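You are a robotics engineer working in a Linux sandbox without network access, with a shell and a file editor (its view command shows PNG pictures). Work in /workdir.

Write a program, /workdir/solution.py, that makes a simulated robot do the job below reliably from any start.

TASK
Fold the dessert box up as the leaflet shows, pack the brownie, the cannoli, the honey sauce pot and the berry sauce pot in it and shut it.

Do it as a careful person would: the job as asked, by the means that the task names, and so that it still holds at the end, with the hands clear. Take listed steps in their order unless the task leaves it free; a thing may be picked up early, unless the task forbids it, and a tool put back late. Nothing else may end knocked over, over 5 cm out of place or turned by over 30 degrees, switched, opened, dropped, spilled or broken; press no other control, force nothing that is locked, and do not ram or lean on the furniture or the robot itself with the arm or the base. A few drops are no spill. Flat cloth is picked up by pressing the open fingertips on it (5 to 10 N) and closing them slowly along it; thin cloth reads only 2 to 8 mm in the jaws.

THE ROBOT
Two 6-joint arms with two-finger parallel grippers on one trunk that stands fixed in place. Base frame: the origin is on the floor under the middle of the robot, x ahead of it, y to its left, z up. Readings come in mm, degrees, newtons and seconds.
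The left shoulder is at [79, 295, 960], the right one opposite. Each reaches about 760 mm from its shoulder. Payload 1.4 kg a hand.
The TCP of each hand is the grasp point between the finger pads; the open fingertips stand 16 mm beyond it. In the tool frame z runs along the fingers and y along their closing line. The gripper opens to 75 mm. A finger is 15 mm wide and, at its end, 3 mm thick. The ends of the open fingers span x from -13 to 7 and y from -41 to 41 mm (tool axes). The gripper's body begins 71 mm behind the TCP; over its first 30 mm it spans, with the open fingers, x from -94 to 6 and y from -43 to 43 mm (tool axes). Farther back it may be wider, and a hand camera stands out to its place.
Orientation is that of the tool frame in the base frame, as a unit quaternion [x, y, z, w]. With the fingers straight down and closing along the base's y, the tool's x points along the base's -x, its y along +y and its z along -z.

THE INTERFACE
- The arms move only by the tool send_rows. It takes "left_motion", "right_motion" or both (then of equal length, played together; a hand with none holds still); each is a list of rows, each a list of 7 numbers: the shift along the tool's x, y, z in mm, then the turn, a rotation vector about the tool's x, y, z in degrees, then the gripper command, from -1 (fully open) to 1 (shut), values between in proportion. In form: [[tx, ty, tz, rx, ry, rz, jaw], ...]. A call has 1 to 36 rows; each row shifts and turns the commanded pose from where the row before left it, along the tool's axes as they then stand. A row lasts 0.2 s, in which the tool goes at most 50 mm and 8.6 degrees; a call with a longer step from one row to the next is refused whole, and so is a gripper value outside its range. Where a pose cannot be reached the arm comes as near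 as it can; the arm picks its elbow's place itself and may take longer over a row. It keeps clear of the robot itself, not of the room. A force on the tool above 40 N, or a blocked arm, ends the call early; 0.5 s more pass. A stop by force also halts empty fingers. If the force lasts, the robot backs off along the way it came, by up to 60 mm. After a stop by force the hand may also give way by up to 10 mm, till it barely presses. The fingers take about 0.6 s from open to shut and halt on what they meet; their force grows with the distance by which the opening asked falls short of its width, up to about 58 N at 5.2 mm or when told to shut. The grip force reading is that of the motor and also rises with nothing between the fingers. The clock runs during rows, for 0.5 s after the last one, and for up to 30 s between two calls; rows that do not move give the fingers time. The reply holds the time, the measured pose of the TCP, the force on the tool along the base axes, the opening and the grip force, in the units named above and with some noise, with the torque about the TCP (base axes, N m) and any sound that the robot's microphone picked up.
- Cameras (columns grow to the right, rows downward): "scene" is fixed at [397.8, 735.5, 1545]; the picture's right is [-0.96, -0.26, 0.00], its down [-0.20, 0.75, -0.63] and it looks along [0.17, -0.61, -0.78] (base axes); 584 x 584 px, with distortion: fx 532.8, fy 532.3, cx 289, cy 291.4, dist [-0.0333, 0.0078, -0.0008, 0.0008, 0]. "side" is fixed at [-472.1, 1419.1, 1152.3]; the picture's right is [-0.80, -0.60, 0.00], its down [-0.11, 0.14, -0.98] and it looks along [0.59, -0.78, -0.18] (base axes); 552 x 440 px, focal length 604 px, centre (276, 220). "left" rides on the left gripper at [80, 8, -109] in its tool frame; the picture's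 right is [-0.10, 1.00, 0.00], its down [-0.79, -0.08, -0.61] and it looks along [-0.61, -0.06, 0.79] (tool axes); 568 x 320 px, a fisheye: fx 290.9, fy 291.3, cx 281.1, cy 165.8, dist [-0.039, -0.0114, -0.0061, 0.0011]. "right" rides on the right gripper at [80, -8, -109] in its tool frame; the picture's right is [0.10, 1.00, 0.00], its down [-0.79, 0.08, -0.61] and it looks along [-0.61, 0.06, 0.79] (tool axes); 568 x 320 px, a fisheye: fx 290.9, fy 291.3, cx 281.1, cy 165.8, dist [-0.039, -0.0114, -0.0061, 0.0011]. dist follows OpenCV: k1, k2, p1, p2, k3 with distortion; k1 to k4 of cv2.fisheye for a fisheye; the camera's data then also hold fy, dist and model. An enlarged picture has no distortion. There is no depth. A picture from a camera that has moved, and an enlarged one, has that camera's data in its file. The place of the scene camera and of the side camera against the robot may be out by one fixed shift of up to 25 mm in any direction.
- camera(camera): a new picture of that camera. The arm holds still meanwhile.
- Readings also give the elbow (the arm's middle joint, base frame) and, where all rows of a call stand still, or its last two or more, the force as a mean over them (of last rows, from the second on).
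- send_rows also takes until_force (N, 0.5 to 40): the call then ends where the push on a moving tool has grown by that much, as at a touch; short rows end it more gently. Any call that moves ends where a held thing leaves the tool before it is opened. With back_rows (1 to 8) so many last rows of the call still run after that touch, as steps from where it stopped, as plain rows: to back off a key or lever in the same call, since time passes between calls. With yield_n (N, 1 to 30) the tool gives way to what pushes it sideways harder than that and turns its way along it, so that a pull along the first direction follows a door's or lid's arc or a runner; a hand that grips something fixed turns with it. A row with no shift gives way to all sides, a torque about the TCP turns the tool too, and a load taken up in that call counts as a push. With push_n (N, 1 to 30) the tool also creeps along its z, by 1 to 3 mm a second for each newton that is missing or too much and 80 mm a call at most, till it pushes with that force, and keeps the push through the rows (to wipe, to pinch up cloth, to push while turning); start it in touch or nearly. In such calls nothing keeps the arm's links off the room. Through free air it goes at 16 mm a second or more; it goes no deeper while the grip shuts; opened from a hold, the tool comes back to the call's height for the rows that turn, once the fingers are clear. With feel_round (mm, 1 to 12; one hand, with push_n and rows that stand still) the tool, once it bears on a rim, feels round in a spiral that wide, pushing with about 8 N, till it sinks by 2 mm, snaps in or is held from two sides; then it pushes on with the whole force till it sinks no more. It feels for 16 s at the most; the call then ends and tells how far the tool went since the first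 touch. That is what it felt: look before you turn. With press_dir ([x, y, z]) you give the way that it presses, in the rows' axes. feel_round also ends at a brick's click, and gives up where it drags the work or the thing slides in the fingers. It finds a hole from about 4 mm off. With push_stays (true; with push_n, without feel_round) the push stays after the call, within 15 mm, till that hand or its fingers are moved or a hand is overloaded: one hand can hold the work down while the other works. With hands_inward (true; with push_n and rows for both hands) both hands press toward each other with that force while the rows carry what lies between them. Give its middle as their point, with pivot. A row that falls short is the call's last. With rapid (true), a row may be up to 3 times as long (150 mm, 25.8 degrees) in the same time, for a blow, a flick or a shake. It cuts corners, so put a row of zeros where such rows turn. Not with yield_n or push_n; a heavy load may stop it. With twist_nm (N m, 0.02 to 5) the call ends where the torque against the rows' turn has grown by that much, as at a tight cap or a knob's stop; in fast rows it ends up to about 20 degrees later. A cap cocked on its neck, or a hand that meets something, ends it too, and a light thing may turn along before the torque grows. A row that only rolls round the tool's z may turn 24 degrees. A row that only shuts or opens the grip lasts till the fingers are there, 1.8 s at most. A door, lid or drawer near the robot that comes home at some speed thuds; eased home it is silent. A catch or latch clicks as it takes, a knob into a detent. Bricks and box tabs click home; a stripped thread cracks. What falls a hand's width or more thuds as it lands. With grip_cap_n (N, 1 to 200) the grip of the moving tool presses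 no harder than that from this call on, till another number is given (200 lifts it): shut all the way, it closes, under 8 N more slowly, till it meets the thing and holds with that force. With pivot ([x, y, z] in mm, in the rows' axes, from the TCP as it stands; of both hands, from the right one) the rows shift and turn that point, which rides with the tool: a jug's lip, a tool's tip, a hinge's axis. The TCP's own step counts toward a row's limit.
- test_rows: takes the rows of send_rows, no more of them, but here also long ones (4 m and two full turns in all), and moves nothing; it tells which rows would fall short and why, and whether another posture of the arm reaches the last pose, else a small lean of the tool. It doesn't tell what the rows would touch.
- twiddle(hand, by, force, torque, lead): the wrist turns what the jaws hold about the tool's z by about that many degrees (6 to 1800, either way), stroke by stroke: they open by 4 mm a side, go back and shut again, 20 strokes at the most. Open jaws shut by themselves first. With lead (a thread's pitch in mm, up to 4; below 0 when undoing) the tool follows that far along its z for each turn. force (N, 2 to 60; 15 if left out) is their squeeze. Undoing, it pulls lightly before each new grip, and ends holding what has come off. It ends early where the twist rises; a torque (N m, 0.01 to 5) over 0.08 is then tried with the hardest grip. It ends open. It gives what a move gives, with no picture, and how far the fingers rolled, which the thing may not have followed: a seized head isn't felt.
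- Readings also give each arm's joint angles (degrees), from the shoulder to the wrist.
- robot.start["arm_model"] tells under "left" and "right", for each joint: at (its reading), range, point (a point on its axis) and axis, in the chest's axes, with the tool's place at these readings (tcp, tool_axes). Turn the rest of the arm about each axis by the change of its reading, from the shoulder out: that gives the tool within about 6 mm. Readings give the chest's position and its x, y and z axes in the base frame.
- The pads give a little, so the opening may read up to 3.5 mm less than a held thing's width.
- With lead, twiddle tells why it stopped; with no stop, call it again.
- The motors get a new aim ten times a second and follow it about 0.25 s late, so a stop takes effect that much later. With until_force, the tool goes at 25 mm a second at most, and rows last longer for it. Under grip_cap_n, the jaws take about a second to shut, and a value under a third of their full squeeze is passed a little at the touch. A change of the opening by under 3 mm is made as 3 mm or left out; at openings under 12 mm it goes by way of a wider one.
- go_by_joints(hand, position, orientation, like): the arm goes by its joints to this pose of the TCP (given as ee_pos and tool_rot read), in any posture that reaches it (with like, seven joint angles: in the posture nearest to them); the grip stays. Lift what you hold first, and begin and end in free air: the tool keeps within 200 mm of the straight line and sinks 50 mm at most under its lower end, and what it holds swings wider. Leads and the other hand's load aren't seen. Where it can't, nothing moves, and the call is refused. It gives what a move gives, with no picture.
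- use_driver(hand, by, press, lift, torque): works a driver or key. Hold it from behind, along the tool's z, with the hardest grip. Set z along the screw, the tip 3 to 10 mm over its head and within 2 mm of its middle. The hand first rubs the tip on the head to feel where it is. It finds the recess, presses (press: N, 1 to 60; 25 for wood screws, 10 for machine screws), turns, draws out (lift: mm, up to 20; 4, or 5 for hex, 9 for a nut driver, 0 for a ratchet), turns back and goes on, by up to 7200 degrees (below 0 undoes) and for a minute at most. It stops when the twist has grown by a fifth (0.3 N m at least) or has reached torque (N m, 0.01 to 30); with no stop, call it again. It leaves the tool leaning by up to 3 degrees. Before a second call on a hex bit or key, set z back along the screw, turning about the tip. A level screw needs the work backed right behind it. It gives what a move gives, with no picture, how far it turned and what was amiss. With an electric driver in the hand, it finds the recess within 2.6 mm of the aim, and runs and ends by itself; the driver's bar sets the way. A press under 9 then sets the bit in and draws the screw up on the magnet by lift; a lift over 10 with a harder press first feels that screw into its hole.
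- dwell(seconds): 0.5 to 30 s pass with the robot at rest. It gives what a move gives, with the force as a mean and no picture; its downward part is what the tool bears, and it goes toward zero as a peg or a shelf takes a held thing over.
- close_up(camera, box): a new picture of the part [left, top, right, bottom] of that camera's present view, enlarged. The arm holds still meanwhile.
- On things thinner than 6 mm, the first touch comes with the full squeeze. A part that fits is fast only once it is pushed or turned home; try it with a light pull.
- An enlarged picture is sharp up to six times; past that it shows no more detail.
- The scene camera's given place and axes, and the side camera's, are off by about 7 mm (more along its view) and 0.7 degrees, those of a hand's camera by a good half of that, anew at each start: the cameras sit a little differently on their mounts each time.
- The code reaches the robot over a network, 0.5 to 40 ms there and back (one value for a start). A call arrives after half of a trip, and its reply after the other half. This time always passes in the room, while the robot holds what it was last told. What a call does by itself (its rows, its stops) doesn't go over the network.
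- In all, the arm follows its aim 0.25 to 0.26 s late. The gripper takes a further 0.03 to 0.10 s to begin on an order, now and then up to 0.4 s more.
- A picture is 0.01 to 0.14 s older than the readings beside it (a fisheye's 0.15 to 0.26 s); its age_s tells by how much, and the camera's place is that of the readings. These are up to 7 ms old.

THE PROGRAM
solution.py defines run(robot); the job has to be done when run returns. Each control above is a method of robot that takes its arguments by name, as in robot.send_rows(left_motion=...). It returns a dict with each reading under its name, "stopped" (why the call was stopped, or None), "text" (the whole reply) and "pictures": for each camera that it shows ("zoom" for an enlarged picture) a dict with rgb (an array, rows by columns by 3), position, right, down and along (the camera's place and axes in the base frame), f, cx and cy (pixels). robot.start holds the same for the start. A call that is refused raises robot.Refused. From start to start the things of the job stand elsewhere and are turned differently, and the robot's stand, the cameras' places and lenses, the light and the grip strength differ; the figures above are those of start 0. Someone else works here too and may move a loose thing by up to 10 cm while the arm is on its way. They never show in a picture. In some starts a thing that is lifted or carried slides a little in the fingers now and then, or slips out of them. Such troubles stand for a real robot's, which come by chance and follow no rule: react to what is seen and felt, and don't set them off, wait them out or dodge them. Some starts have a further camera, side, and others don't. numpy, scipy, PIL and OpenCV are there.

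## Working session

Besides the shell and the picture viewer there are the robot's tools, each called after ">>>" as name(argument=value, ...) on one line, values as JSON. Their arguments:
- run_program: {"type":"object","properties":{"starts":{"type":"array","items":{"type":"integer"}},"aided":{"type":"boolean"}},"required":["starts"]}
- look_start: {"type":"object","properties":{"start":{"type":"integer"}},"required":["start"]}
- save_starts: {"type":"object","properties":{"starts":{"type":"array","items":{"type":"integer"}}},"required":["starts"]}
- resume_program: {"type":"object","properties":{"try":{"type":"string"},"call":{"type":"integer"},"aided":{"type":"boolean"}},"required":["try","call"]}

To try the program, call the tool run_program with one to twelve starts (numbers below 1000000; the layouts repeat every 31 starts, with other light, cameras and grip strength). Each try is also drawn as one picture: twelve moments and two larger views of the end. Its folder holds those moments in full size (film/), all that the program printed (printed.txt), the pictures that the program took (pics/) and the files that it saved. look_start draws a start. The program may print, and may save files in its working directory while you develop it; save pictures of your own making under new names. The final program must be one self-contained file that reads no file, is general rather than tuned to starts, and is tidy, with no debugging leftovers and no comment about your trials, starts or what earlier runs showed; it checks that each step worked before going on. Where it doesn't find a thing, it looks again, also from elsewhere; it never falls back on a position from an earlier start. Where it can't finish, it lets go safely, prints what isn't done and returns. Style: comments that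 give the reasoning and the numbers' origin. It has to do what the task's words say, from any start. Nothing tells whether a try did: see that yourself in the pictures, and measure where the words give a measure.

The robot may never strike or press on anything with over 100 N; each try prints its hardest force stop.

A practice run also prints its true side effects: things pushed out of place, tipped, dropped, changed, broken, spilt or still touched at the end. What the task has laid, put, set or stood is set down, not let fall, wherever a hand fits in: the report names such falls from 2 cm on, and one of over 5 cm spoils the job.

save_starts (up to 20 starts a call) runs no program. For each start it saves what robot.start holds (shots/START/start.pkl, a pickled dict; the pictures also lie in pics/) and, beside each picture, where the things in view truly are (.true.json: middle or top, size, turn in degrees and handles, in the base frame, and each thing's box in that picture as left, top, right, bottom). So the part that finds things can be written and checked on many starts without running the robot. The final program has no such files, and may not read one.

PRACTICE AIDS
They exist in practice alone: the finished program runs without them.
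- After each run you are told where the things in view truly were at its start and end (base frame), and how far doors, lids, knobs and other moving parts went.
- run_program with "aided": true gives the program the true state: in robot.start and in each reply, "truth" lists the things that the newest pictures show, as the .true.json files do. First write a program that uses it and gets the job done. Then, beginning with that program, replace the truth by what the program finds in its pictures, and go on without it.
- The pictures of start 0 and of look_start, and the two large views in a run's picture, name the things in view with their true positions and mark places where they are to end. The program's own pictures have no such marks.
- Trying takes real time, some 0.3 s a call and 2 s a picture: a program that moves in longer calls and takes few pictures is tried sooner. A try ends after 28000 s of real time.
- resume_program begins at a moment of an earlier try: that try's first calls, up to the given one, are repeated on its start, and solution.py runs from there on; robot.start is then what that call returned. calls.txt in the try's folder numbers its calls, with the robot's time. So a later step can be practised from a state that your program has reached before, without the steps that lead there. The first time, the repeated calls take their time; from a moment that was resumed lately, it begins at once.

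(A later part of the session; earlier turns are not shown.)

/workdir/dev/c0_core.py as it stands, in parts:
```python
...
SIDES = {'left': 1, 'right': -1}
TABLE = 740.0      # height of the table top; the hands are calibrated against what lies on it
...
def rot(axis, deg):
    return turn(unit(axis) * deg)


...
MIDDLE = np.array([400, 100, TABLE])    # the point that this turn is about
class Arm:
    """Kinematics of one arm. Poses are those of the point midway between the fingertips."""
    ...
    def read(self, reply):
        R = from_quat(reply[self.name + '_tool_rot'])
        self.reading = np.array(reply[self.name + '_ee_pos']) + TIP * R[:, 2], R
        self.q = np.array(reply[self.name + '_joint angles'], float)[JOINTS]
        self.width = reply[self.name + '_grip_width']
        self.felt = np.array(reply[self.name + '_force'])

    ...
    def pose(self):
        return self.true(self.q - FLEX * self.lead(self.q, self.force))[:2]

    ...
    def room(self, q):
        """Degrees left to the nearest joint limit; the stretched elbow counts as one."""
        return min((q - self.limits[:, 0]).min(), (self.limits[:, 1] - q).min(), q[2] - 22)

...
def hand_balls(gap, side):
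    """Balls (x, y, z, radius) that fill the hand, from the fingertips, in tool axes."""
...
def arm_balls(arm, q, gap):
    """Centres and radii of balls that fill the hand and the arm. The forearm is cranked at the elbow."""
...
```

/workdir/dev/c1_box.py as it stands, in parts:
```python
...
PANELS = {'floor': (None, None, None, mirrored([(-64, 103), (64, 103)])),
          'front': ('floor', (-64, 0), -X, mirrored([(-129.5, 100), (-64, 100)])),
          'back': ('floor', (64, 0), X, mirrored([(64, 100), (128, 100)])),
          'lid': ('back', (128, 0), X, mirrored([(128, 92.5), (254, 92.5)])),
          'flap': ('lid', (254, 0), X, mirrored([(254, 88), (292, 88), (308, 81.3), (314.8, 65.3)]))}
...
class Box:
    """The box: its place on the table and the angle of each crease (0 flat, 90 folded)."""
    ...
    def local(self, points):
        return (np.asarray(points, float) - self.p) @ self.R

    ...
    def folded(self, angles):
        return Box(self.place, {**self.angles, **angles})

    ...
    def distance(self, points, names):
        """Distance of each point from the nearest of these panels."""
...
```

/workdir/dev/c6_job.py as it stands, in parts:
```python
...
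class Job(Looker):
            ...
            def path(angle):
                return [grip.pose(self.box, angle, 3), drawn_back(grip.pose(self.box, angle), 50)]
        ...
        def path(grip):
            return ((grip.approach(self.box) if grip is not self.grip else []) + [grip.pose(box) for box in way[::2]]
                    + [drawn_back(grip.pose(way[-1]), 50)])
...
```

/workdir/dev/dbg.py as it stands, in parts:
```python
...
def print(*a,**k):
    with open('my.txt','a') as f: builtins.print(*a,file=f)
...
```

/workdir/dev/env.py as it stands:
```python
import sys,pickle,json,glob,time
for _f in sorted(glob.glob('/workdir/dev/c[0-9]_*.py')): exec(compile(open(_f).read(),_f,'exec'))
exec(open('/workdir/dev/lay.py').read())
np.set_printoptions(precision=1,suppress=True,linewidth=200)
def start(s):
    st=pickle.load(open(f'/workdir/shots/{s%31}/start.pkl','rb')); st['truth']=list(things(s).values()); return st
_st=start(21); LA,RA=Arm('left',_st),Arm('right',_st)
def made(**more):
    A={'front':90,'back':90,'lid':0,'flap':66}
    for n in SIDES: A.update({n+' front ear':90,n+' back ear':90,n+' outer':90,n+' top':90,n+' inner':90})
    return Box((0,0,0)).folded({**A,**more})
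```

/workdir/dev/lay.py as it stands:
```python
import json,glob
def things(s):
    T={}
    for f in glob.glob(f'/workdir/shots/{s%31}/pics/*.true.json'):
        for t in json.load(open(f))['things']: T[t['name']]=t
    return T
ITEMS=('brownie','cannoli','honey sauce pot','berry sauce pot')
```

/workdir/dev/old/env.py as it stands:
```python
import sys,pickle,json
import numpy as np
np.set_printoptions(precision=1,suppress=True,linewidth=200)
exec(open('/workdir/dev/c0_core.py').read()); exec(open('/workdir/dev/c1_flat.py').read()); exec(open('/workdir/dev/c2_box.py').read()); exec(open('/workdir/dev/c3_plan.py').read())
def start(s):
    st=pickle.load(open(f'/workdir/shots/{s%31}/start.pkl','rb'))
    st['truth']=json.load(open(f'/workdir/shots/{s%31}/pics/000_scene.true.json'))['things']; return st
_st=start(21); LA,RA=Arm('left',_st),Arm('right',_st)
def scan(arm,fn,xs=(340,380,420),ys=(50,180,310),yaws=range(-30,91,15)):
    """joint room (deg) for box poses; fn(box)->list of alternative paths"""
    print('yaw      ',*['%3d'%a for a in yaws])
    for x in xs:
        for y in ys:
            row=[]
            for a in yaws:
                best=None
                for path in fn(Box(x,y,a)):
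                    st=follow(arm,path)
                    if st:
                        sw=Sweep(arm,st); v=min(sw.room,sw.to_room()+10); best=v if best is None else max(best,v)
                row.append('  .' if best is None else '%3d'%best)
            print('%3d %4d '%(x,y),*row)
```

View /tmp/m.png

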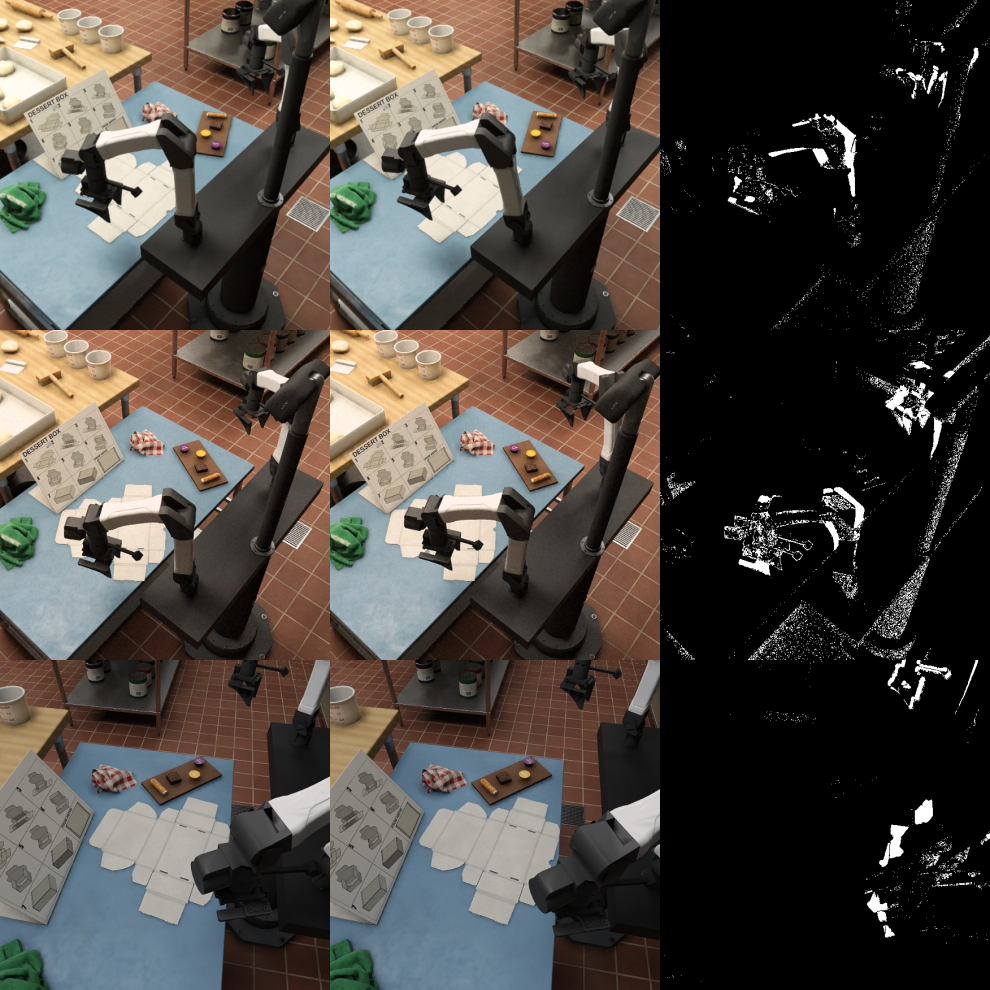

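```bash
cd /workdir && python3 dev/lg.py 71 36 199 214 lr; echo; python3 dev/lg.py 71 42 250 265 lr;  cat dev/c1_box.py
```

```text
199 385 mark:2323 L(-68,36,39) e(2,-4,5)/2 f(0,0,-19) F(2,-2,16) w2 R(-43,-192,189) e(-1,-3,-4)/0 f(0,0,0) F(2,1,-3) w75 box(423,210,-4)
200 391 travel:1128 L(-68,36,39) e(2,-4,5)/2 f(0,0,-19) F(1,-3,17) w2 R(-21,-279,24) e(-6,-4,-6)/1 f(0,0,0) F(2,1,5) w0 
201 394 lift_side:1988 L(-60,34,87) e(1,3,-2)/0 f(0,0,0) F(0,1,-3) w2 R(-34,-284,25) e(-6,-3,-5)/1 f(0,0,0) F(1,0,4) w0 box(436,214,-4) t20 F=71 B=89
202 395 lift_side:1989 L(-60,34,88) e(1,3,-2)/0 f(0,0,0) F(0,0,-3) w2 R(-29,-234,8) e(-2,-3,-3)/0 f(0,0,0) F(-3,-2,4) w0 box(435,214,-4) t20
203 398 lift_side:1990 L(-70,35,39) e(-3,-1,5)/1 f(0,0,-19) F(1,-1,17) w2 R(-26,-229,25) e(-2,-5,-3)/0 f(0,0,1) F(2,-1,-6) w0 box(424,212,-2) F=80 rO=10 rT=7 rI=6 B=91
204 399 lift_side:1993 L(-70,35,39) e(-3,-1,5)/1 f(0,0,-19) F(2,0,18) w2 R(-18,-211,66) e(2,-1,2)/0 f(0,1,1) F(0,-1,-6) w0  rO=26 rT=10 rI=9
205 401 lift_side:1993 L(-70,36,39) e(-3,0,5)/1 f(0,0,-19) F(1,0,17) w2 R(-19,-149,106) e(0,-13,-13)/2 f(0,2,0) F(-3,-8,1) w0  rO=61
206 403 lift_side:1994 L(-64,34,39) e(-3,-2,5)/2 f(0,0,-19) F(-4,-3,25) w2 R(-16,-149,106) e(-1,-13,-14)/2 f(0,2,0) F(-3,-9,2) w0 box(423,212,-3) rfe=89 F=92
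207 404 lift_side:1995 L(-64,34,39) e(0,6,5)/3 f(0,0,-19) F(-3,4,24) w2 R(-11,-136,69) e(11,-56,-38)/11 f(0,1,-1) F(-5,-22,6) w0 box(428,222,-1) rO=64 rT=6 rI=5 rw=3
208 406 lift_side:1995 L(-64,34,39) e(3,12,5)/2 f(0,0,-19) F(-3,8,25) w2 R(-13,-105,68) e(13,-32,-15)/6 f(2,9,-4) F(-4,-20,8) w0 box(431,229,0) t1 rfe=94 rO=91 rT=-3 rI=-11 rbe=91 B=75 rw=68
209 407 lift_side:1995 L(-63,33,39) e(7,14,4)/4 f(0,0,-19) F(-3,9,25) w2 R(-10,-103,68) e(21,-27,12)/5 f(2,9,-4) F(-9,-25,15) w0 box(435,233,1) rfe=115 rT=2 rbe=96 B=81 rw=75
210 410 lift_side:1996 L(-62,34,39) e(8,14,4)/4 f(0,0,-19) F(-2,9,24) w2 R(-12,-103,68) e(20,-27,12)/5 f(2,9,-4) F(-9,-25,14) w0 box(435,233,2)
211 413 lift_side:1997 L(-63,34,39) e(6,14,5)/4 f(0,0,-19) F(-2,8,26) w2 R(-42,-222,149) e(-1,-1,-1)/0 f(0,0,0) F(3,3,-2) w0 box(434,232,1) rfe=112 rI=0 lbe=-36 lid=5
214 415 mark:2323 L(-63,33,39) e(6,13,5)/3 f(0,0,-19) F(-2,7,26) w2 R(-42,-222,149) e(-1,-1,-1)/0 f(0,0,0) F(4,4,-2) w0 

250 486 mark:2323 L(-69,39,35) e(3,0,1)/3 f(0,0,-19) F(0,-2,16) w2 R(-54,-145,20) e(-4,-2,-7)/0 f(0,0,0) F(4,5,-2) w0 box(424,208,-5)
251 490 travel:1128 L(-69,39,35) e(3,0,1)/3 f(0,0,-19) F(0,-3,15) w2 R(-25,-277,21) e(-7,-2,-9)/1 f(0,0,0) F(1,1,4) w0 
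252 493 lift_side:1988 L(-59,37,87) e(-1,0,-2)/0 f(0,0,0) F(0,1,-4) w2 R(-32,-279,22) e(-7,-1,-8)/1 f(0,0,0) F(1,0,4) w0 box(432,209,-5) t20 F=70 B=91
253 494 lift_side:1989 L(-59,37,88) e(0,0,-2)/0 f(0,0,0) F(0,0,-4) w2 R(-27,-228,8) e(-2,0,-3)/0 f(0,0,0) F(-2,-3,4) w0 
254 497 lift_side:1990 L(-70,38,35) e(-4,-1,1)/0 f(0,0,-19) F(1,2,18) w2 R(-16,-223,26) e(-2,1,-2)/0 f(0,0,1) F(0,-3,-5) w0 box(421,210,-5) F=80 rO=13 rT=7 rI=7
255 498 lift_side:1993 L(-70,38,35) e(-4,-1,1)/0 f(0,0,-19) F(2,0,17) w2 R(-19,-208,66) e(0,2,1)/0 f(0,1,1) F(0,-2,-7) w0  rO=29
256 500 lift_side:1993 L(-70,38,35) e(-4,-1,1)/0 f(0,0,-19) F(1,0,17) w2 R(-20,-136,118) e(-2,1,-1)/0 f(0,1,0) F(-4,-7,0) w0  rfe=84 rO=68 rbe=89
257 502 lift_side:1994 L(-64,37,35) e(-4,-1,1)/1 f(0,0,-19) F(-4,-3,24) w2 R(-18,-135,117) e(-3,1,-2)/0 f(0,1,0) F(-4,-6,1) w0 box(420,209,-6) rfe=89 F=91
258 504 lift_side:1995 L(-64,37,35) e(-4,-1,1)/1 f(0,0,-19) F(-4,-2,24) w2 R(-19,-67,107) e(-5,2,0)/0 f(0,1,-1) F(-4,-8,3) w0  rO=90 rT=22 rI=14
259 505 lift_side:1995 L(-64,37,35) e(-4,-1,1)/1 f(0,0,-19) F(-4,-2,23) w2 R(-18,-51,84) e(-4,5,1)/1 f(1,1,-3) F(-4,-5,4) w0  rT=54
260 506 lift_side:1995 L(-64,37,35) e(-4,-1,1)/1 f(0,0,-19) F(-4,-1,24) w2 R(-13,-53,63) e(2,3,7)/1 f(1,-2,-3) F(-4,-5,7) w0  rO=86 rT=79 rI=16
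261 510 lift_side:1996 L(-64,37,35) e(-4,-1,1)/1 f(0,0,-19) F(-3,-2,23) w2 R(-12,-52,63) e(2,4,8)/1 f(1,-2,-3) F(-3,-6,7) w0 
262 512 lift_side:1997 L(-64,37,35) e(-4,-1,1)/1 f(0,0,-19) F(-3,-2,23) w2 R(-15,-201,148) e(0,1,-2)/0 f(0,0,0) F(4,5,-2) w0  rT=43 rI=6
265 514 mark:2323 L(-64,37,35) e(-4,-1,1)/1 f(0,0,-19) F(-3,-2,23) w2 R(-16,-201,148) e(-1,1,-2)/0 f(0,0,0) F(4,4,-3) w0 


# ---------------------------------------------------------------- the box

# Box frame: origin on the table under the middle of the floor, x towards the lid, y to the left.
# All measures of the blank are taken from enlarged pictures of it.

def mirrored(half):
    return half + [(x, -y) for x, y in half[::-1]]


# Each panel: its parent, a point of its crease, the way it lies from there, its outline when flat.
PANELS = {'floor': (None, None, None, mirrored([(-64, 103), (64, 103)])),
          'front': ('floor', (-64, 0), -X, mirrored([(-129.5, 100), (-64, 100)])),
          'back': ('floor', (64, 0), X, mirrored([(64, 100), (128, 100)])),
          'lid': ('back', (128, 0), X, mirrored([(128, 92.5), (254, 92.5)])),
          'flap': ('lid', (254, 0), X, mirrored([(254, 88), (292, 88), (308, 81.3), (314.8, 65.3)]))}
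for name, s in SIDES.items():
    ear = [(68, 100), (70.3, 160.8), (112.4, 160.8), (126.5, 135.6), (127.7, 100)]
    for key, parent, crease, outline in (
            ('front ear', 'front', 100, [(-x, y) for x, y in ear]), ('back ear', 'back', 100, ear),
            ('outer', 'floor', 103, [(-66, 103), (-66, 168), (66, 168), (66, 103)]),
            ('top', name + ' outer', 168, [(-62, 168), (-62, 175), (62, 175), (62, 168)]),
            ('inner', name + ' top', 175, [(-61.4, 175), (-59.4, 239.4), (59.4, 239.4), (61.4, 175)]),
            ('wing', 'lid', 92, [(133, 92), (139.6, 111.9), (151.5, 125.7), (185.1, 148), (226.7, 148), (249, 92)])):
        PANELS[name + ' ' + key] = parent, (0, s * crease), s * Y, [(x, s * y) for x, y in outline]
UPPER = ['lid', 'flap', 'left wing', 'right wing']


def edge_points(line, step):
    """Evenly spread points along a line of corners, and the direction to the left of it at each."""
    points, normals = [], []
    for a, b in zip(np.array(line[:-1], float), np.array(line[1:], float)):
        n, t = max(1, int(np.linalg.norm(b - a) / step)), unit(b - a)
        points += [(*a + (b - a) * (i + 0.5) / n, CARD / 2) for i in range(n)]
        normals += [(-t[1], t[0], 0)] * n
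    return np.array(points), np.array(normals)


EDGES = {name: edge_points(outline + outline[:1], 10) for name, (*_, outline) in PANELS.items()}


class Box:
    """The box: its place on the table and the angle of each crease (0 flat, 90 folded)."""

    def __init__(self, place, angles=None):
        self.place = np.array(place, float)     # x, y, yaw
        self.p, self.R = np.array([*place[:2], TABLE]), rot(Z, place[2])
        self.angles = dict(angles or dict.fromkeys(PANELS, 0.0))
        self.frames = {'floor': (self.R, self.p)}

    def __call__(self, points):
        return np.asarray(points, float) @ self.R.T + self.p

    def local(self, points):
        return (np.asarray(points, float) - self.p) @ self.R

    def at(self, place):
        return Box(place, self.angles)

    def folded(self, angles):
        return Box(self.place, {**self.angles, **angles})

    def frame(self, name):
        """Turn and shift that take a point of the flat blank to its place on this panel."""
        if name not in self.frames:
            parent, crease, outward, _ = PANELS[name]
            R, t = self.frame(parent)
            crease, fold = np.array([*crease, CARD / 2]), rot(cross(outward, Z), self.angles[name])
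            self.frames[name] = R @ fold, t + R @ (crease - fold @ crease)
        return self.frames[name]

    def outline(self):
        """The corners of all panels and points between them."""
        return np.vstack([self.on(name, EDGES[name][0]) for name in PANELS])

    def on(self, name, point):
        R, t = self.frame(name)
        return np.asarray(point, float) @ R.T + t

    def pose(self, point, R, gap, finger=None, force=(0, 0, 0), jaw=None):
        """A step of a path, from the box frame: the point is that of the fingertip that lies
        towards `finger` (else the middle), which presses with `force`."""
        point, force = np.asarray(point, float), np.asarray(force, float)
        offset = np.zeros(3) if finger is None else R[:, 1] * np.sign(R[:, 1] @ finger) * gap / 2
        return (self(point - offset), self.R @ R, gap if jaw is None else jaw,
                np.r_[self.R @ force, self.R @ cross(offset, force)])

    def tip(self, arm, finger=None):
        """Where that fingertip is read to be, in the box frame."""
        p, R = arm.pose()
        side = 0 if finger is None else np.sign(R[:, 1] @ self.R @ finger)
        return self.local(p + side * R[:, 1] * arm.width / 2)

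    def distance(self, points, names):
        """Distance of each point from the nearest of these panels."""
        best = np.full(len(points), np.inf)
        for name in names:
            R, t = self.frame(name)
            flat, a = (points - t) @ R, np.array(PANELS[name][3], float)
            edge, to = np.roll(a, -1, 0) - a, flat[:, None, :2] - a
            along = np.clip((to * edge).sum(2) / (edge * edge).sum(1), 0, 1)
            beside = np.linalg.norm(to - along[..., None] * edge, axis=2).min(1)
            side = edge[:, 0] * to[..., 1] - edge[:, 1] * to[..., 0]
            beside[(side >= 0).all(1) | (side <= 0).all(1)] = 0
            best = np.minimum(best, np.hypot(beside, flat[:, 2] - CARD / 2) - CARD / 2)
        return best
```

```bash
cd /workdir && cat > dev/cl.py <<'E'
"""cl.py run start first last l|r [panels,]: clearance of the arm's balls (as read) from the true box"""
exec(open('/workdir/dev/env.py').read())
def load(run,s):
    d=glob.glob('/workdir/runs/%03d_start%s'%(run,s))[0]; L=pickle.load(open(d+'/log.pkl','rb'))
    st=pickle.load(open(sorted(glob.glob('/workdir/dev/ck/%s_*.pkl'%s),key=os.path.getmtime)[-1],'rb'))['start']
    return L,{n:Arm(n,st) for n in SIDES}
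def state(e,A,T):
    t=e['box']; box=Box((*(rot(Z,T[2])@(np.array([*t[:2],TABLE])-MIDDLE)+MIDDLE)[:2]+T[:2],t[3]+T[2])).folded(e['angles'])
    for n,arm in A.items(): arm.goal,arm.force,arm.gap,arm.errors=e['arms'][n]; arm.read(e['r'])
    return box
import os
I=lambda v:'('+','.join('%d'%round(x) for x in v)+')'
if __name__=='__main__' and sys.argv[0].endswith('cl.py'):
    L,A=load(int(sys.argv[1]),sys.argv[2]); arm=A['left' if sys.argv[5]=='l' else 'right']; P=sys.argv[6].split(',') if len(sys.argv)>6 else list(PANELS)
    for e in L:
        if not int(sys.argv[3])<=e['n']<=int(sys.argv[4]): continue
        box=state(e,A,L[-1]['T']); c,r=arm_balls(arm,arm.q,arm.width); p,R=arm.pose(); hb=hand_balls(arm.width,arm.side)
        D=sorted((((box.distance(c,[n])-r)[r>4]).min(),n,np.flatnonzero(r>4)[((box.distance(c,[n])-r)[r>4]).argmin()]) for n in P)[:2]
        print(e['n'],e['where'][0][0],'z',I(100*R[:,2]@box.R),'x',I(100*R[:,0]@box.R),'room %.0f'%arm.room(arm.q),*['%s %.0f %s@%s'%(n,d,I(hb[i]) if i<len(hb) else 'link%d'%(i-len(hb)),I(box.local(c[i]))) for d,n,i in D])
E
for a in "36 203 209" "42 254 260" "38 225 229" "39 255 259" "47 252 256" "33 182 187" "35 192 196" "41 299 303"; do echo $a; python3 dev/cl.py 71 $a r "right wing,lid,flap" | cut -c1-110; done
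```

```text
36 203 209
203 lift_side z (53,63,-57) x (-85,42,-32) room 34 right wing 137 (-27,5,-30,6)@(-18,-256,55) lid 175 (-27,5,-
204 lift_side z (52,65,-55) x (-85,41,-32) room 37 right wing 105 (-27,5,-30,6)@(-11,-238,96) lid 152 (-27,5,-
205 lift_side z (52,62,-59) x (-85,41,-32) room 50 right wing 57 (-41,9,-47,8)@(-8,-189,154) lid 94 (-27,5,-30
206 lift_side z (51,63,-59) x (-86,40,-32) room 50 right wing 54 (-41,9,-47,8)@(-4,-188,154) lid 92 (-27,5,-30
207 lift_side z (54,47,-70) x (-83,44,-35) room 51 right wing 42 (-80,30,-93,15)@(9,-191,180) flap 82 (-44,30,
208 lift_side z (57,45,-69) x (-82,41,-41) room 52 right wing 36 (-41,9,-47,8)@(-6,-133,124) flap 76 (-80,30,-
209 lift_side z (60,39,-70) x (-80,39,-46) room 54 right wing 22 (-41,9,-47,8)@(-5,-127,125) flap 55 (-80,30,-
42 254 260
254 lift_side z (50,66,-56) x (-86,39,-32) room 36 right wing 131 (-27,5,-30,6)@(-7,-249,56) lid 164 (-27,5,-3
255 lift_side z (52,66,-55) x (-86,40,-33) room 37 right wing 109 (-27,5,-30,6)@(-11,-235,96) lid 153 (-27,5,-
256 lift_side z (51,66,-55) x (-86,40,-32) room 51 right wing 65 (-41,9,-47,8)@(-8,-177,165) flap 92 (-27,5,-3
257 lift_side z (49,67,-56) x (-87,38,-31) room 51 right wing 62 (-41,9,-47,8)@(-5,-176,164) flap 90 (-27,5,-3
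258 lift_side z (49,65,-58) x (-87,37,-32) room 53 right wing 32 (-84,-14,-74,10)@(17,-156,166) flap 37 (-80,3
259 lift_side z (49,59,-63) x (-87,34,-36) room 54 flap 15 (-80,30,-93,15)@(5,-111,191) right wing 31 (-84,14,
260 lift_side z (51,52,-68) x (-86,31,-41) room 56 flap 19 (-80,30,-93,15)@(9,-103,174) right wing 27 (-84,14,
38 225 229
225 lift_side z (52,61,-60) x (-85,41,-33) room 46 right wing 57 (-27,5,-30,6)@(-8,-176,135) lid 95 (-27,5,-30
226 lift_side z (52,61,-60) x (-85,41,-33) room 46 right wing 57 (-41,9,-47,8)@(-5,-189,153) lid 94 (-27,5,-30
227 lift_side z (56,45,-70) x (-82,44,-37) room 55 right wing 48 (-80,30,-93,15)@(8,-194,182) flap 87 (-44,30,
228 lift_side z (56,43,-71) x (-82,39,-42) room 56 right wing 25 (-41,9,-47,8)@(-5,-133,127) flap 60 (-80,30,-
229 lift_side z (62,36,-70) x (-77,42,-47) room 58 right wing 29 (-41,9,-47,8)@(-9,-130,128) flap 59 (-80,30,-
39 255 259
255 lift_side z (35,68,-65) x (-94,28,-20) room 56 right wing 48 (-41,9,-47,8)@(5,-187,151) lid 89 (-27,5,-30,
256 lift_side z (37,56,-75) x (-92,32,-21) room 57 right wing 29 (-80,30,-93,15)@(30,-188,174) lid 77 (-27,5,-
257 lift_side z (42,54,-73) x (-91,30,-29) room 58 right wing 27 (-41,9,-47,8)@(6,-134,126) flap 65 (-80,30,-9
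258 lift_side z (40,49,-77) x (-91,27,-30) room 60 right wing 14 (-41,9,-47,8)@(7,-128,126) flap 47 (-80,30,-9
259 lift_side z (40,49,-77) x (-91,27,-30) room 60 right wing 15 (-41,9,-47,8)@(7,-128,126) flap 46 (-80,30,-9
47 252 256
252 lift_side z (36,68,-65) x (-93,29,-21) room 52 right wing 47 (-41,9,-47,8)@(6,-187,151) lid 88 (-27,5,-30,
253 lift_side z (36,68,-65) x (-93,29,-21) room 52 right wing 46 (-41,9,-47,8)@(6,-186,152) lid 88 (-27,5,-30,
254 lift_side z (38,54,-76) x (-92,33,-22) room 52 right wing 30 (-80,30,-93,15)@(26,-188,175) flap 79 (-44,30
255 lift_side z (42,51,-75) x (-90,32,-29) room 52 right wing 27 (-41,9,-47,8)@(2,-134,124) flap 63 (-80,30,-9
256 lift_side z (40,47,-79) x (-91,28,-30) room 54 right wing 16 (-41,9,-47,8)@(4,-128,124) flap 46 (-80,30,-9
33 182 187
182 lift_side z (50,63,-60) x (-86,39,-32) room 53 right wing 60 (-27,5,-30,6)@(-3,-174,138) lid 95 (-27,5,-30
183 lift_side z (51,62,-60) x (-86,39,-32) room 53 right wing 59 (-27,5,-30,6)@(-2,-174,138) lid 94 (-27,5,-30
184 lift_side z (50,61,-61) x (-86,38,-33) room 50 right wing 39 (-84,14,-74,10)@(10,-149,178) flap 48 (-80,30
185 lift_side z (50,57,-65) x (-87,34,-37) room 52 flap 25 (-80,30,-93,15)@(0,-120,188) right wing 34 (-84,14,
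186 lift_side z (53,52,-67) x (-85,32,-41) room 53 flap 32 (-80,30,-93,15)@(5,-107,179) right wing 44 (-84,-14
187 lift_side z (52,52,-67) x (-85,32,-42) room 53 flap 34 (-80,30,-93,15)@(5,-106,177) right wing 44 (-84,-14
35 192 196
192 lift_side z (18,72,-66) x (-98,16,-10) room 51 right wing 45 (-41,9,-47,8)@(20,-186,153) lid 88 (-27,5,-30
193 lift_side z (19,72,-67) x (-98,16,-10) room 51 right wing 44 (-41,9,-47,8)@(19,-184,153) lid 88 (-27,5,-30
194 lift_side z (19,72,-66) x (-98,16,-10) room 48 right wing 1 (-84,14,-74,10)@(47,-132,174) flap 30 (-80,30,
195 lift_side z (18,67,-72) x (-98,14,-12) room 40 right wing -10 (-88,0,-103,20)@(47,-138,170) lid 7 (-80,30,
196 lift_side z (18,58,-79) x (-98,13,-13) room 30 right wing -9 (-88,0,-103,20)@(50,-133,149) lid 4 (-80,30,-
41 299 303
299 lift_side z (34,72,-60) x (-94,27,-22) room 58 right wing 69 (-84,14,-74,10)@(37,-200,194) lid 101 (-27,5,
300 lift_side z (34,72,-60) x (-94,27,-21) room 58 right wing 69 (-84,14,-74,10)@(37,-199,194) lid 102 (-27,5,
301 lift_side z (34,70,-62) x (-94,26,-22) room 55 right wing 38 (-84,-14,-74,10)@(40,-148,162) flap 42 (-80,3
302 lift_side z (34,63,-69) x (-94,23,-25) room 57 flap 33 (-80,30,-93,15)@(29,-107,188) right wing 35 (-84,-1
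303 lift_side z (33,57,-76) x (-94,20,-26) room 59 right wing 31 (-84,-14,-74,10)@(41,-123,133) lid 35 (-84,14
```

```bash
cd /workdir && cat > /tmp/b.py <<'E'
exec(open('/workdir/dev/cl.py').read())
for d in sorted(glob.glob('/workdir/runs/068_start*')+glob.glob('/workdir/runs/071_start*')):
    L=pickle.load(open(d+'/log.pkl','rb')); idx=[i for i,e in enumerate(L) if e['where'][0][0]=='lift_side']
    if not idx: continue
    groups=[[idx[0]]]
    for i in idx[1:]:
        if i-groups[-1][-1]>1: groups.append([])
        groups[-1].append(i)
    for g in groups[:2]:
        a0=L[g[0]-1]['angles']; a1=L[g[2]]['angles']; a2=L[g[-1]]['angles']; side='right' if a2.get('left outer',0)<20 else 'left'
        if side=='left': continue
        print(d[-11:],L[g[0]]['n'],'B',[round(L[i]['angles'].get('back',0)) for i in [g[0]-1]+g],'lid',[round(L[i]['angles'].get('lid',0),1) for i in (g[0]-1,g[-1])],'lbe',round(a0.get('left back ear',0)),round(a2.get('left back ear',0)),'rT %.0f rw %.0f'%(a2.get('right top',0),a2.get('right wing',0)))
E
python3 /tmp/b.py
```

```text
/068_start0 274 B [82, 90, 90, 90, 90, 90, 90, 90, 90, 90, 90, 90] lid [-16.6, -16.5] lbe -42 -34 rT -0 rw -13
/068_start0 294 B [90, 90, 90, 90, 90, 90, 90, 90, 90, 90, 90, 90] lid [-16.5, -16.5] lbe -34 -34 rT 45 rw -13
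/068_start1 189 B [83, 91, 91, 92, 92, 92, 92, 83, 83, 84, 85, 85] lid [-0.5, -0.5] lbe -43 -43 rT 51 rw 2
068_start21 193 B [82, 91, 91, 92, 92, 92, 92, 90, 90, 90, 90, 90] lid [0.1, -0.0] lbe -41 -41 rT 37 rw 1
068_start24 231 B [83, 92, 92, 92, 92, 92, 92, 92, 92, 90, 90, 90] lid [-0.3, -0.4] lbe -45 -45 rT 38 rw 1
068_start24 319 B [85, 90, 90, 90, 90, 90, 90, 90, 90, 90, 90, 90] lid [-0.1, 0.0] lbe -39 -39 rT 22 rw 0
068_start28 244 B [82, 88, 88, 88, 88, 88, 88, 88, 88, 88, 88, 88] lid [-0.2, -0.2] lbe -37 -34 rT 45 rw -8
/068_start6 182 B [82, 90, 90, 92, 92, 92, 92, 92, 92, 91, 91, 91] lid [-0.6, -0.5] lbe -41 -35 rT 44 rw -0
/068_start9 177 B [82, 86, 86, 87, 87, 87, 87, 87, 87, 87, 87, 87] lid [-0.7, -0.6] lbe -40 -40 rT 48 rw 0
071_start33 178 B [83, 89, 89, 92, 92, 92, 92, 92, 92, 86, 86, 86] lid [-0.1, -0.1] lbe -44 -39 rT 37 rw -0
071_start35 188 B [83, 91, 91, 92, 92, 92, 92, 92, 92, 91, 91, 91] lid [-0.7, -0.6] lbe -43 -43 rT 51 rw 1
071_start36 201 B [83, 89, 89, 91, 91, 91, 91, 90, 75, 81, 81, 82] lid [9.8, 5.2] lbe -44 -36 rT 1 rw 75
071_start36 231 B [84, 89, 89, 91, 91, 91, 91, 82, 82, 82, 82, 83] lid [5.3, 5.6] lbe -36 -36 rT 0 rw 46
071_start38 221 B [83, 89, 89, 92, 92, 92, 92, 88, 82, 82, 82, 83] lid [8.0, 3.9] lbe -44 -44 rT 1 rw 42
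071_start38 246 B [83, 88, 88, 92, 92, 89, 89, 83, 83, 83, 83, 84] lid [3.9, 5.0] lbe -36 -36 rT 0 rw 48
071_start39 250 B [83, 91, 91, 92, 92, 92, 92, 91, 75, 81, 81, 83] lid [7.3, 2.5] lbe -42 -42 rT 0 rw 39
071_start39 275 B [83, 89, 89, 91, 91, 87, 87, 81, 81, 81, 81, 82] lid [2.5, 2.5] lbe -42 -34 rT 0 rw 54
071_start41 295 B [80, 85, 85, 86, 86, 86, 86, 86, 86, 86, 86, 86] lid [-8.8, -8.8] lbe -31 -27 rT 45 rw 1
071_start42 252 B [83, 91, 91, 92, 91, 91, 91, 91, 91, 91, 91, 91] lid [0.6, 0.7] lbe -44 -44 rT 43 rw 0
071_start47 248 B [83, 90, 90, 92, 92, 92, 92, 91, 77, 82, 82, 83] lid [7.2, 1.9] lbe -43 -43 rT 0 rw 40
071_start47 269 B [83, 88, 88, 91, 91, 88, 88, 81, 82, 82, 82, 82] lid [2.0, 2.0] lbe -43 -36 rT 0 rw 57
```

```bash
cd /workdir && python3 dev/lg.py 71 36 116 138 l -x | cut -c1-150; python3 dev/lg.py 71 42 106 126 l -x | cut -c1-150
```

```text
116 200 travel:1128 L(226,51,81) e(-2,1,-2)/0 f(0,0,0) F(-8,4,0) w67 
117 201 raise_back:1916 L(229,43,23) e(1,3,0)/0 f(0,0,0) F(0,0,2) w67 
118 203 raise_back:1917 L(255,41,22) e(4,1,-1)/0 f(0,0,0) F(9,-5,0) w2 box(385,152,50) tk=90
119 207 raise_back:1920 L(32,40,200) e(2,1,-1)/1 f(-2,0,0) F(5,5,0) w2 box(383,151,51) t1 B=89 lid=10 tk=50
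120 210 raise_back:1921 L(33,40,200) e(1,2,-1)/1 f(-2,0,0) F(5,6,-1) w2 box(382,150,51) t1
121 212 raise_back:1922 L(178,39,167) e(2,7,-3)/2 f(0,0,0) F(-4,6,-1) w2 box(380,149,52) t2 rO=2 B=49 lid=2 tk=66
122 215 let_go:375 L(119,49,221) e(0,3,-3)/0 f(0,0,0) F(1,1,-3) w60 box(379,149,52) rO=-0
125 218 travel:1128 L(240,41,196) e(-1,1,-3)/0 f(0,0,0) F(-7,3,-1) w75 
126 222 raise_back:1928 L(31,43,114) e(-4,4,-4)/1 f(-2,0,-1) F(2,0,4) w75 box(377,146,53) B=106 lid=7 tk=70
127 223 raise_back:1929 L(14,44,91) e(-6,5,-5)/2 f(-2,0,-1) F(2,1,4) w75  B=120
128 224 raise_back:1929 L(10,47,55) e(-9,8,-4)/2 f(-2,0,-1) F(2,1,9) w75  rbe=-2 B=137 lbe=-2 lid=5
129 225 raise_back:1929 L(5,46,44) e(-22,6,3)/6 f(-3,0,-5) F(1,4,19) w75  rbe=-10 B=143 lbe=-10 lid=26
130 226 raise_back:1929 L(1,48,37) e(-20,8,6)/7 f(1,-2,-12) F(3,8,30) w75  rbe=-19 B=146 lbe=-19
131 227 raise_back:1929 L(-2,49,34) e(-22,9,3)/7 f(3,-5,-17) F(1,10,33) w75  rbe=-27 B=149 lbe=-27 lid=24
132 241 raise_back:1930 L(-7,48,24) e(-26,8,-6)/7 f(3,-5,-17) F(-1,5,23) w75 box(378,146,53) rbe=-79 B=162 lbe=-79 lid=7
133 243 raise_back:1931 L(104,41,130) e(-2,3,-2)/0 f(0,0,0) F(-2,0,-3) w75 box(378,147,53) rbe=-45 B=104 lbe=-45 lid=10
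134 246 let_go:375 L(104,41,130) e(-2,3,-1)/0 f(0,0,0) F(-1,0,-4) w75 
137 249 travel:1128 L(18,89,197) e(-1,5,-2)/0 f(0,0,0) F(1,1,-3) w75  tk=58
106 192 raise_back:1912 L(244,38,82) e(-1,3,-6)/0 f(0,0,0) F(1,-1,-3) w70 
107 194 travel:1128 L(227,52,82) e(-1,2,-1)/0 f(0,0,0) F(-9,8,0) w67 
108 196 raise_back:1916 L(227,41,24) e(-1,2,1)/0 f(0,0,0) F(1,1,2) w67 
109 197 raise_back:1917 L(256,41,21) e(5,2,-2)/1 f(0,0,0) F(10,-6,0) w2 box(401,143,44) tk=90
110 201 raise_back:1920 L(31,42,197) e(1,5,-4)/0 f(-2,0,0) F(3,2,2) w2 box(397,142,45) t1 B=90 lid=9 tk=49
111 205 raise_back:1921 L(30,42,197) e(0,5,-4)/1 f(-2,0,0) F(3,1,2) w2 
112 207 raise_back:1922 L(177,38,168) e(2,7,-2)/2 f(0,0,0) F(-4,5,-1) w2 box(395,141,46) t2 rO=2 B=51 lid=2 tk=65
113 209 let_go:375 L(116,48,220) e(-1,2,-4)/0 f(0,0,0) F(0,0,-4) w60 box(395,141,46) rO=-0
116 212 travel:1128 L(247,36,195) e(5,-2,-2)/1 f(0,0,0) F(-11,5,-3) w75 
117 217 raise_back:1928 L(32,42,115) e(-5,3,-3)/1 f(-2,0,-1) F(3,0,4) w75 box(390,137,47) B=105 lid=6 tk=71
118 218 raise_back:1929 L(14,43,92) e(-8,3,-4)/2 f(-2,0,-1) F(3,1,4) w75  B=120
119 219 raise_back:1929 L(17,43,55) e(-5,4,-3)/1 f(-2,0,-2) F(2,1,6) w75  B=135 lid=4
120 220 raise_back:1929 L(18,40,44) e(-12,1,6)/2 f(-3,0,-4) F(1,4,18) w75  rbe=-6 B=141 lbe=-6 lid=2
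121 221 raise_back:1929 L(14,41,38) e(-9,2,9)/3 f(-1,-1,-11) F(4,7,28) w75  rbe=-14 B=145 lbe=-14
122 222 raise_back:1929 L(11,42,35) e(-11,3,6)/4 f(1,-4,-18) F(2,8,31) w75  rbe=-23 B=148 lbe=-23
123 236 raise_back:1930 L(6,41,24) e(-17,2,-5)/4 f(1,-4,-18) F(1,4,21) w75  rbe=-79 B=162 lbe=-79 lid=-1
124 238 raise_back:1931 L(107,39,128) e(-3,2,-3)/0 f(0,0,0) F(-1,-1,-4) w75  rbe=-45 B=102 lbe=-45
125 241 let_go:375 L(106,40,128) e(-4,3,-3)/0 f(0,0,0) F(-1,0,-3) w75 
```

```bash
cd /workdir && python3 dev/lg.py 71 41 74 99 l -x | grep -v mark | cut -c1-130; python3 dev/lg.py 71 41 104 107 l -x | cut -c1-130; echo; python3 dev/lg.py 71 41 129 145 l -x | cut -c1-130; echo;  python3 dev/lg.py 71 36 37 47 l x | cut -c1-130
```

```text
74 119 travel:1128 L(245,39,48) e(-4,0,0)/0 f(0,0,0) F(-11,3,-1) w75 box(330,198,30)
77 121 curl:1833 L(249,38,17) e(0,-1,1)/0 f(0,0,0) F(0,-1,2) w75 
78 122 curl:1833 L(247,40,7) e(-2,0,1)/0 f(0,0,0) F(1,0,2) w75 
79 124 curl:1835 L(252,38,5) e(1,-2,2)/0 f(-4,0,-21) F(-8,2,25) w74 
80 125 curl:1839 L(258,35,5) e(5,-3,3)/1 f(-4,0,-21) F(7,-2,19) w63 box(331,200,30)
81 128 curl:1843 L(265,36,12) e(-12,0,-7)/2 f(-4,0,-21) F(-2,-1,14) w21 box(319,195,30)
82 132 raise_flap:1897 L(268,36,12) e(-15,2,-15)/3 f(-4,0,-21) F(-2,-1,11) w0 box(320,196,30)
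83 135 raise_flap:1898 L(261,37,2) e(-1,2,0)/0 f(0,0,0) F(-8,3,2) w60 
84 137 raise_flap:1900 L(253,37,80) e(-5,1,-7)/1 f(0,0,0) F(-1,0,-3) w70 box(320,195,30)
88 140 travel:1128 L(246,41,47) e(-3,1,0)/0 f(0,0,0) F(-12,5,0) w75 
91 142 curl:1833 L(246,41,17) e(-3,1,0)/0 f(0,0,0) F(0,-1,2) w75 
92 143 curl:1833 L(254,38,7) e(2,-1,0)/0 f(0,0,0) F(-10,3,1) w75 
93 145 curl:1835 L(255,37,3) e(7,-4,2)/2 f(-4,0,-21) F(7,-3,18) w74 
94 147 curl:1839 L(261,34,3) e(5,-1,1)/1 f(-4,0,-21) F(0,0,22) w58 box(324,199,30)
95 150 curl:1843 L(272,34,11) e(-12,4,-8)/2 f(-4,0,-21) F(-3,0,14) w15 box(306,190,31)
96 154 raise_flap:1897 L(273,34,11) e(-15,5,-14)/3 f(-4,0,-21) F(-1,-1,11) w0 box(307,191,31)
97 156 raise_flap:1898 L(265,37,2) e(-3,2,0)/0 f(0,0,0) F(-8,2,2) w60 box(308,191,30)
98 158 raise_flap:1900 L(262,37,84) e(-2,2,-3)/0 f(0,0,0) F(-1,0,-3) w70 box(307,190,30)
105 164 curl:1833 L(248,44,16) e(-1,4,-1)/0 f(0,0,0) F(2,0,3) w75 box(307,190,30)
106 165 curl:1833 L(253,40,8) e(3,2,2)/0 f(0,0,0) F(-7,4,2) w75 
107 166 curl:1835 L(256,40,9) e(9,1,8)/1 f(-4,0,-21) F(-2,0,0) w74 

130 195 curl:1833 L(246,40,15) e(-2,0,-3)/0 f(0,0,0) F(0,-1,2) w75 box(297,189,30)
131 196 curl:1833 L(250,38,6) e(0,-2,-1)/0 f(0,0,0) F(-10,4,0) w75 
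132 198 curl:1835 L(254,37,4) e(5,-4,2)/1 f(-4,0,-21) F(0,-1,17) w75 
133 200 curl:1839 L(256,33,2) e(4,-5,0)/1 f(-4,0,-21) F(1,1,22) w61 box(303,192,30)
134 203 curl:1843 L(268,34,9) e(-4,-3,3)/0 f(-4,0,-21) F(-3,0,19) w53 box(282,186,29) tk=60
135 207 curl:1847 L(261,39,3) e(-3,1,0)/1 f(-3,0,-15) F(-7,4,17) w74  tk=28
136 209 curl:1839 L(264,37,3) e(1,-1,1)/1 f(-4,0,-21) F(0,-1,24) w51 box(295,193,29) tk=20
137 212 curl:1843 L(266,35,8) e(-3,1,5)/0 f(-4,0,-21) F(-4,0,19) w51 box(282,185,30) tk=70
138 216 curl:1847 L(260,39,4) e(-4,6,1)/2 f(-3,0,-15) F(-8,3,17) w75  tk=32
139 218 curl:1839 L(264,38,4) e(-1,5,1)/1 f(-4,0,-21) F(2,0,22) w54 box(292,191,30) tk=24
140 221 curl:1843 L(267,33,9) e(-3,1,4)/0 f(-4,0,-21) F(-2,0,19) w49 box(283,187,30) tk=73
141 224 curl:1847 L(261,38,3) e(0,5,1)/1 f(-3,0,-15) F(-8,3,16) w75  tk=37
142 226 curl:1839 L(260,39,2) e(3,3,0)/1 f(-4,0,-21) F(1,0,22) w49 box(300,198,29) tk=35
143 230 curl:1843 L(263,31,7) e(-9,-1,-10)/2 f(-4,0,-21) F(3,-2,15) w11 box(290,192,30) tk=122
144 233 raise_flap:1897 L(263,30,8) e(-9,-1,-9)/2 f(-4,0,-21) F(2,-2,14) w10 
145 236 raise_flap:1898 L(255,36,1) e(-3,0,-2)/0 f(0,0,0) F(-8,4,1) w60 box(290,192,29) tk=69

37 60 travel:1128 L(-63,56,44) e(-4,2,-3)/0 f(0,0,0) F(1,1,2) w75 
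40 62 curl:1833 L(-64,55,13) e(-5,1,-3)/1 f(0,0,0) F(1,2,3) w75 
41 63 curl:1833 L(-59,55,4) e(-3,1,-2)/0 f(0,0,0) F(-3,2,2) w75 
42 64 curl:1835 L(-64,54,-1) e(-8,0,-3)/1 f(4,0,-21) F(1,3,27) w75 
43 66 curl:1839 L(-69,54,3) e(-1,1,0)/1 f(4,0,-21) F(0,0,14) w60 box(406,160,1)
44 69 curl:1843 L(-73,58,7) e(7,5,-10)/2 f(4,0,-21) F(-5,0,20) w12 box(405,160,1)
45 72 curl:1847 L(-72,56,1) e(-36,4,1)/7 f(3,0,-15) F(-3,3,19) w74 
46 74 curl:1839 L(-73,56,2) e(-4,3,0)/0 f(4,0,-21) F(0,2,19) w55 
47 78 curl:1843 L(-76,59,8) e(8,6,-12)/2 f(4,0,-21) F(-5,1,18) w0 box(406,160,1)
```

```bash
cd /workdir && cat > /tmp/b.py <<'E'
exec(open('/workdir/dev/cl.py').read())
rows=[]
for d in sorted(glob.glob('/workdir/runs/07[01]_start*')+glob.glob('/workdir/runs/069_start*')):
    L=pickle.load(open(d+'/log.pkl','rb')); idx=[i for i,e in enumerate(L) if e['where'][0][0]=='curl']
    if not idx: continue
    groups=[[idx[0]]]
    for i in idx[1:]:
        if i-groups[-1][-1]>1: groups.append([])
        groups[-1].append(i)
    for g in groups:
        who=L[g[0]]['where'][1][0]; k='front' if who=='raise_front' else 'flap'
        hand='left' if np.any(L[g[-1]]['arms']['left'][1]) or L[g[0]]['arms']['left'][2]==75 and L[g[0]]['r']['left_ee_pos'][2]<820 else 'right'
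        seq=['%.0f/%.0f'%(L[i]['r'][hand+'_grip_width'],L[i]['angles'].get(k,0)) for i in g[3:] if L[i]['r'][hand+'_grip_width']<73.5]
        print(d[-11:],k[:2],hand[0],L[g[0]]['n'],I(np.array(L[g[0]]['box'])[[0,1,3]].astype(float)),'gf%.0f'%L[g[min(3,len(g)-1)]]['r'][hand+'_grasp_force'],*seq[:14])
E
python3 /tmp/b.py
```

```text
069_start33 fr l 36 (376,271,36) gf8 70/0 66/43 62/18 58/61 55/27 24/104 45/51 12/112 40/56 13/109 34/58 5/111
070_start35 fr l 40 (353,314,8) gf8 70/0 46/14 60/13 59/55 57/23 55/66 54/31 10/114 34/58 8/111
071_start33 fr l 36 (376,271,36) gf10 66/0 63/41 61/16 59/59 55/28 11/114 40/58 11/111 40/58 11/112 30/59 4/111
071_start33 fl l 69 (382,169,50) gf6 65/0 34/16 55/12 54/62 59/27 46/79 47/38 12/121
071_start35 fr l 40 (353,314,8) gf8 68/0 61/40 60/13 59/55 62/22
071_start35 fr l 58 (356,313,8) gf8 61/22 36/91 49/48 10/115
071_start35 fl l 80 (363,234,51) gf8 60/0 54/49 55/16 53/66 58/29 46/80 43/40 10/121
071_start36 fr l 40 (407,167,1) gf5 60/0 12/0 55/0 0/0
071_start36 fr l 55 (405,168,1) gf6 60/0 58/41 60/14 60/56 53/32 9/115
071_start36 fl l 91 (389,156,49) gf11 65/0 30/16 55/12 53/63 58/28 44/81 52/40 12/122
071_start38 fr l 71 (420,234,-11) gf8 73/0 25/0 62/0 61/39 61/12 60/54 58/19 57/62 60/27 16/113 38/49 3/119 3/125
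071_start38 fl l 121 (410,160,50) gf14 64/0 27/11 57/11 54/62 58/25 49/76 58/37 43/85 48/43 14/119
071_start39 fr l 71 (343,141,29) gf7 62/0 62/40 60/15 59/55 56/24 39/62 11/110 43/56 6/115
071_start39 fl l 98 (365,150,29) gf0
071_start39 fl l 109 (364,150,29) gf8 68/0 21/0
071_start39 fl l 123 (363,147,30) gf7 65/0 14/0
071_start39 fl l 137 (358,142,31) gf10 68/1 31/11 55/8 54/55 54/15 52/64 51/24 49/74 46/35 9/123
071_start41 fr l 40 (329,201,28) gf13 67/0 14/0 51/0 0/0
071_start41 fr l 55 (340,205,30) gf20 67/0 65/41 60/16 59/57 55/29 6/117
071_start41 fl l 77 (343,202,30) gf11 63/0 21/0
071_start41 fl l 91 (333,199,30) gf7 58/0 15/0
071_start41 fl l 105 (320,194,30) gf0
071_start41 fl l 116 (320,194,30) gf7 60/0 18/12
071_start41 fl l 130 (310,193,30) gf9 61/11 53/60 51/20 51/70 54/24 49/73 49/35 11/122
071_start42 fr l 40 (443,226,8) gf8 59/0 58/42 60/16 59/59 57/26 48/71 58/34 16/110 45/58 8/116
071_start42 fl l 82 (404,149,44) gf12 67/0 33/12 59/12 53/64 54/29 43/85 51/42 12/123
071_start44 fr l 57 (395,214,-2) gf11 73/1 64/44 60/17 59/58 43/44 12/108 30/58 8/109
071_start44 fl l 97 (408,149,51) gf10 65/0 31/15 55/12 54/62 61/27 47/77 52/37 4/130
071_start47 fr l 71 (450,202,-12) gf13 70/0 24/0 61/0 59/41 60/15 59/57 53/31 15/110 3/125
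071_start47 fl l 101 (424,150,42) gf10 63/0 13/0
071_start47 fl l 127 (414,148,49) gf8 65/0 31/14 56/10 53/60 58/26 45/80 53/40 11/123
```

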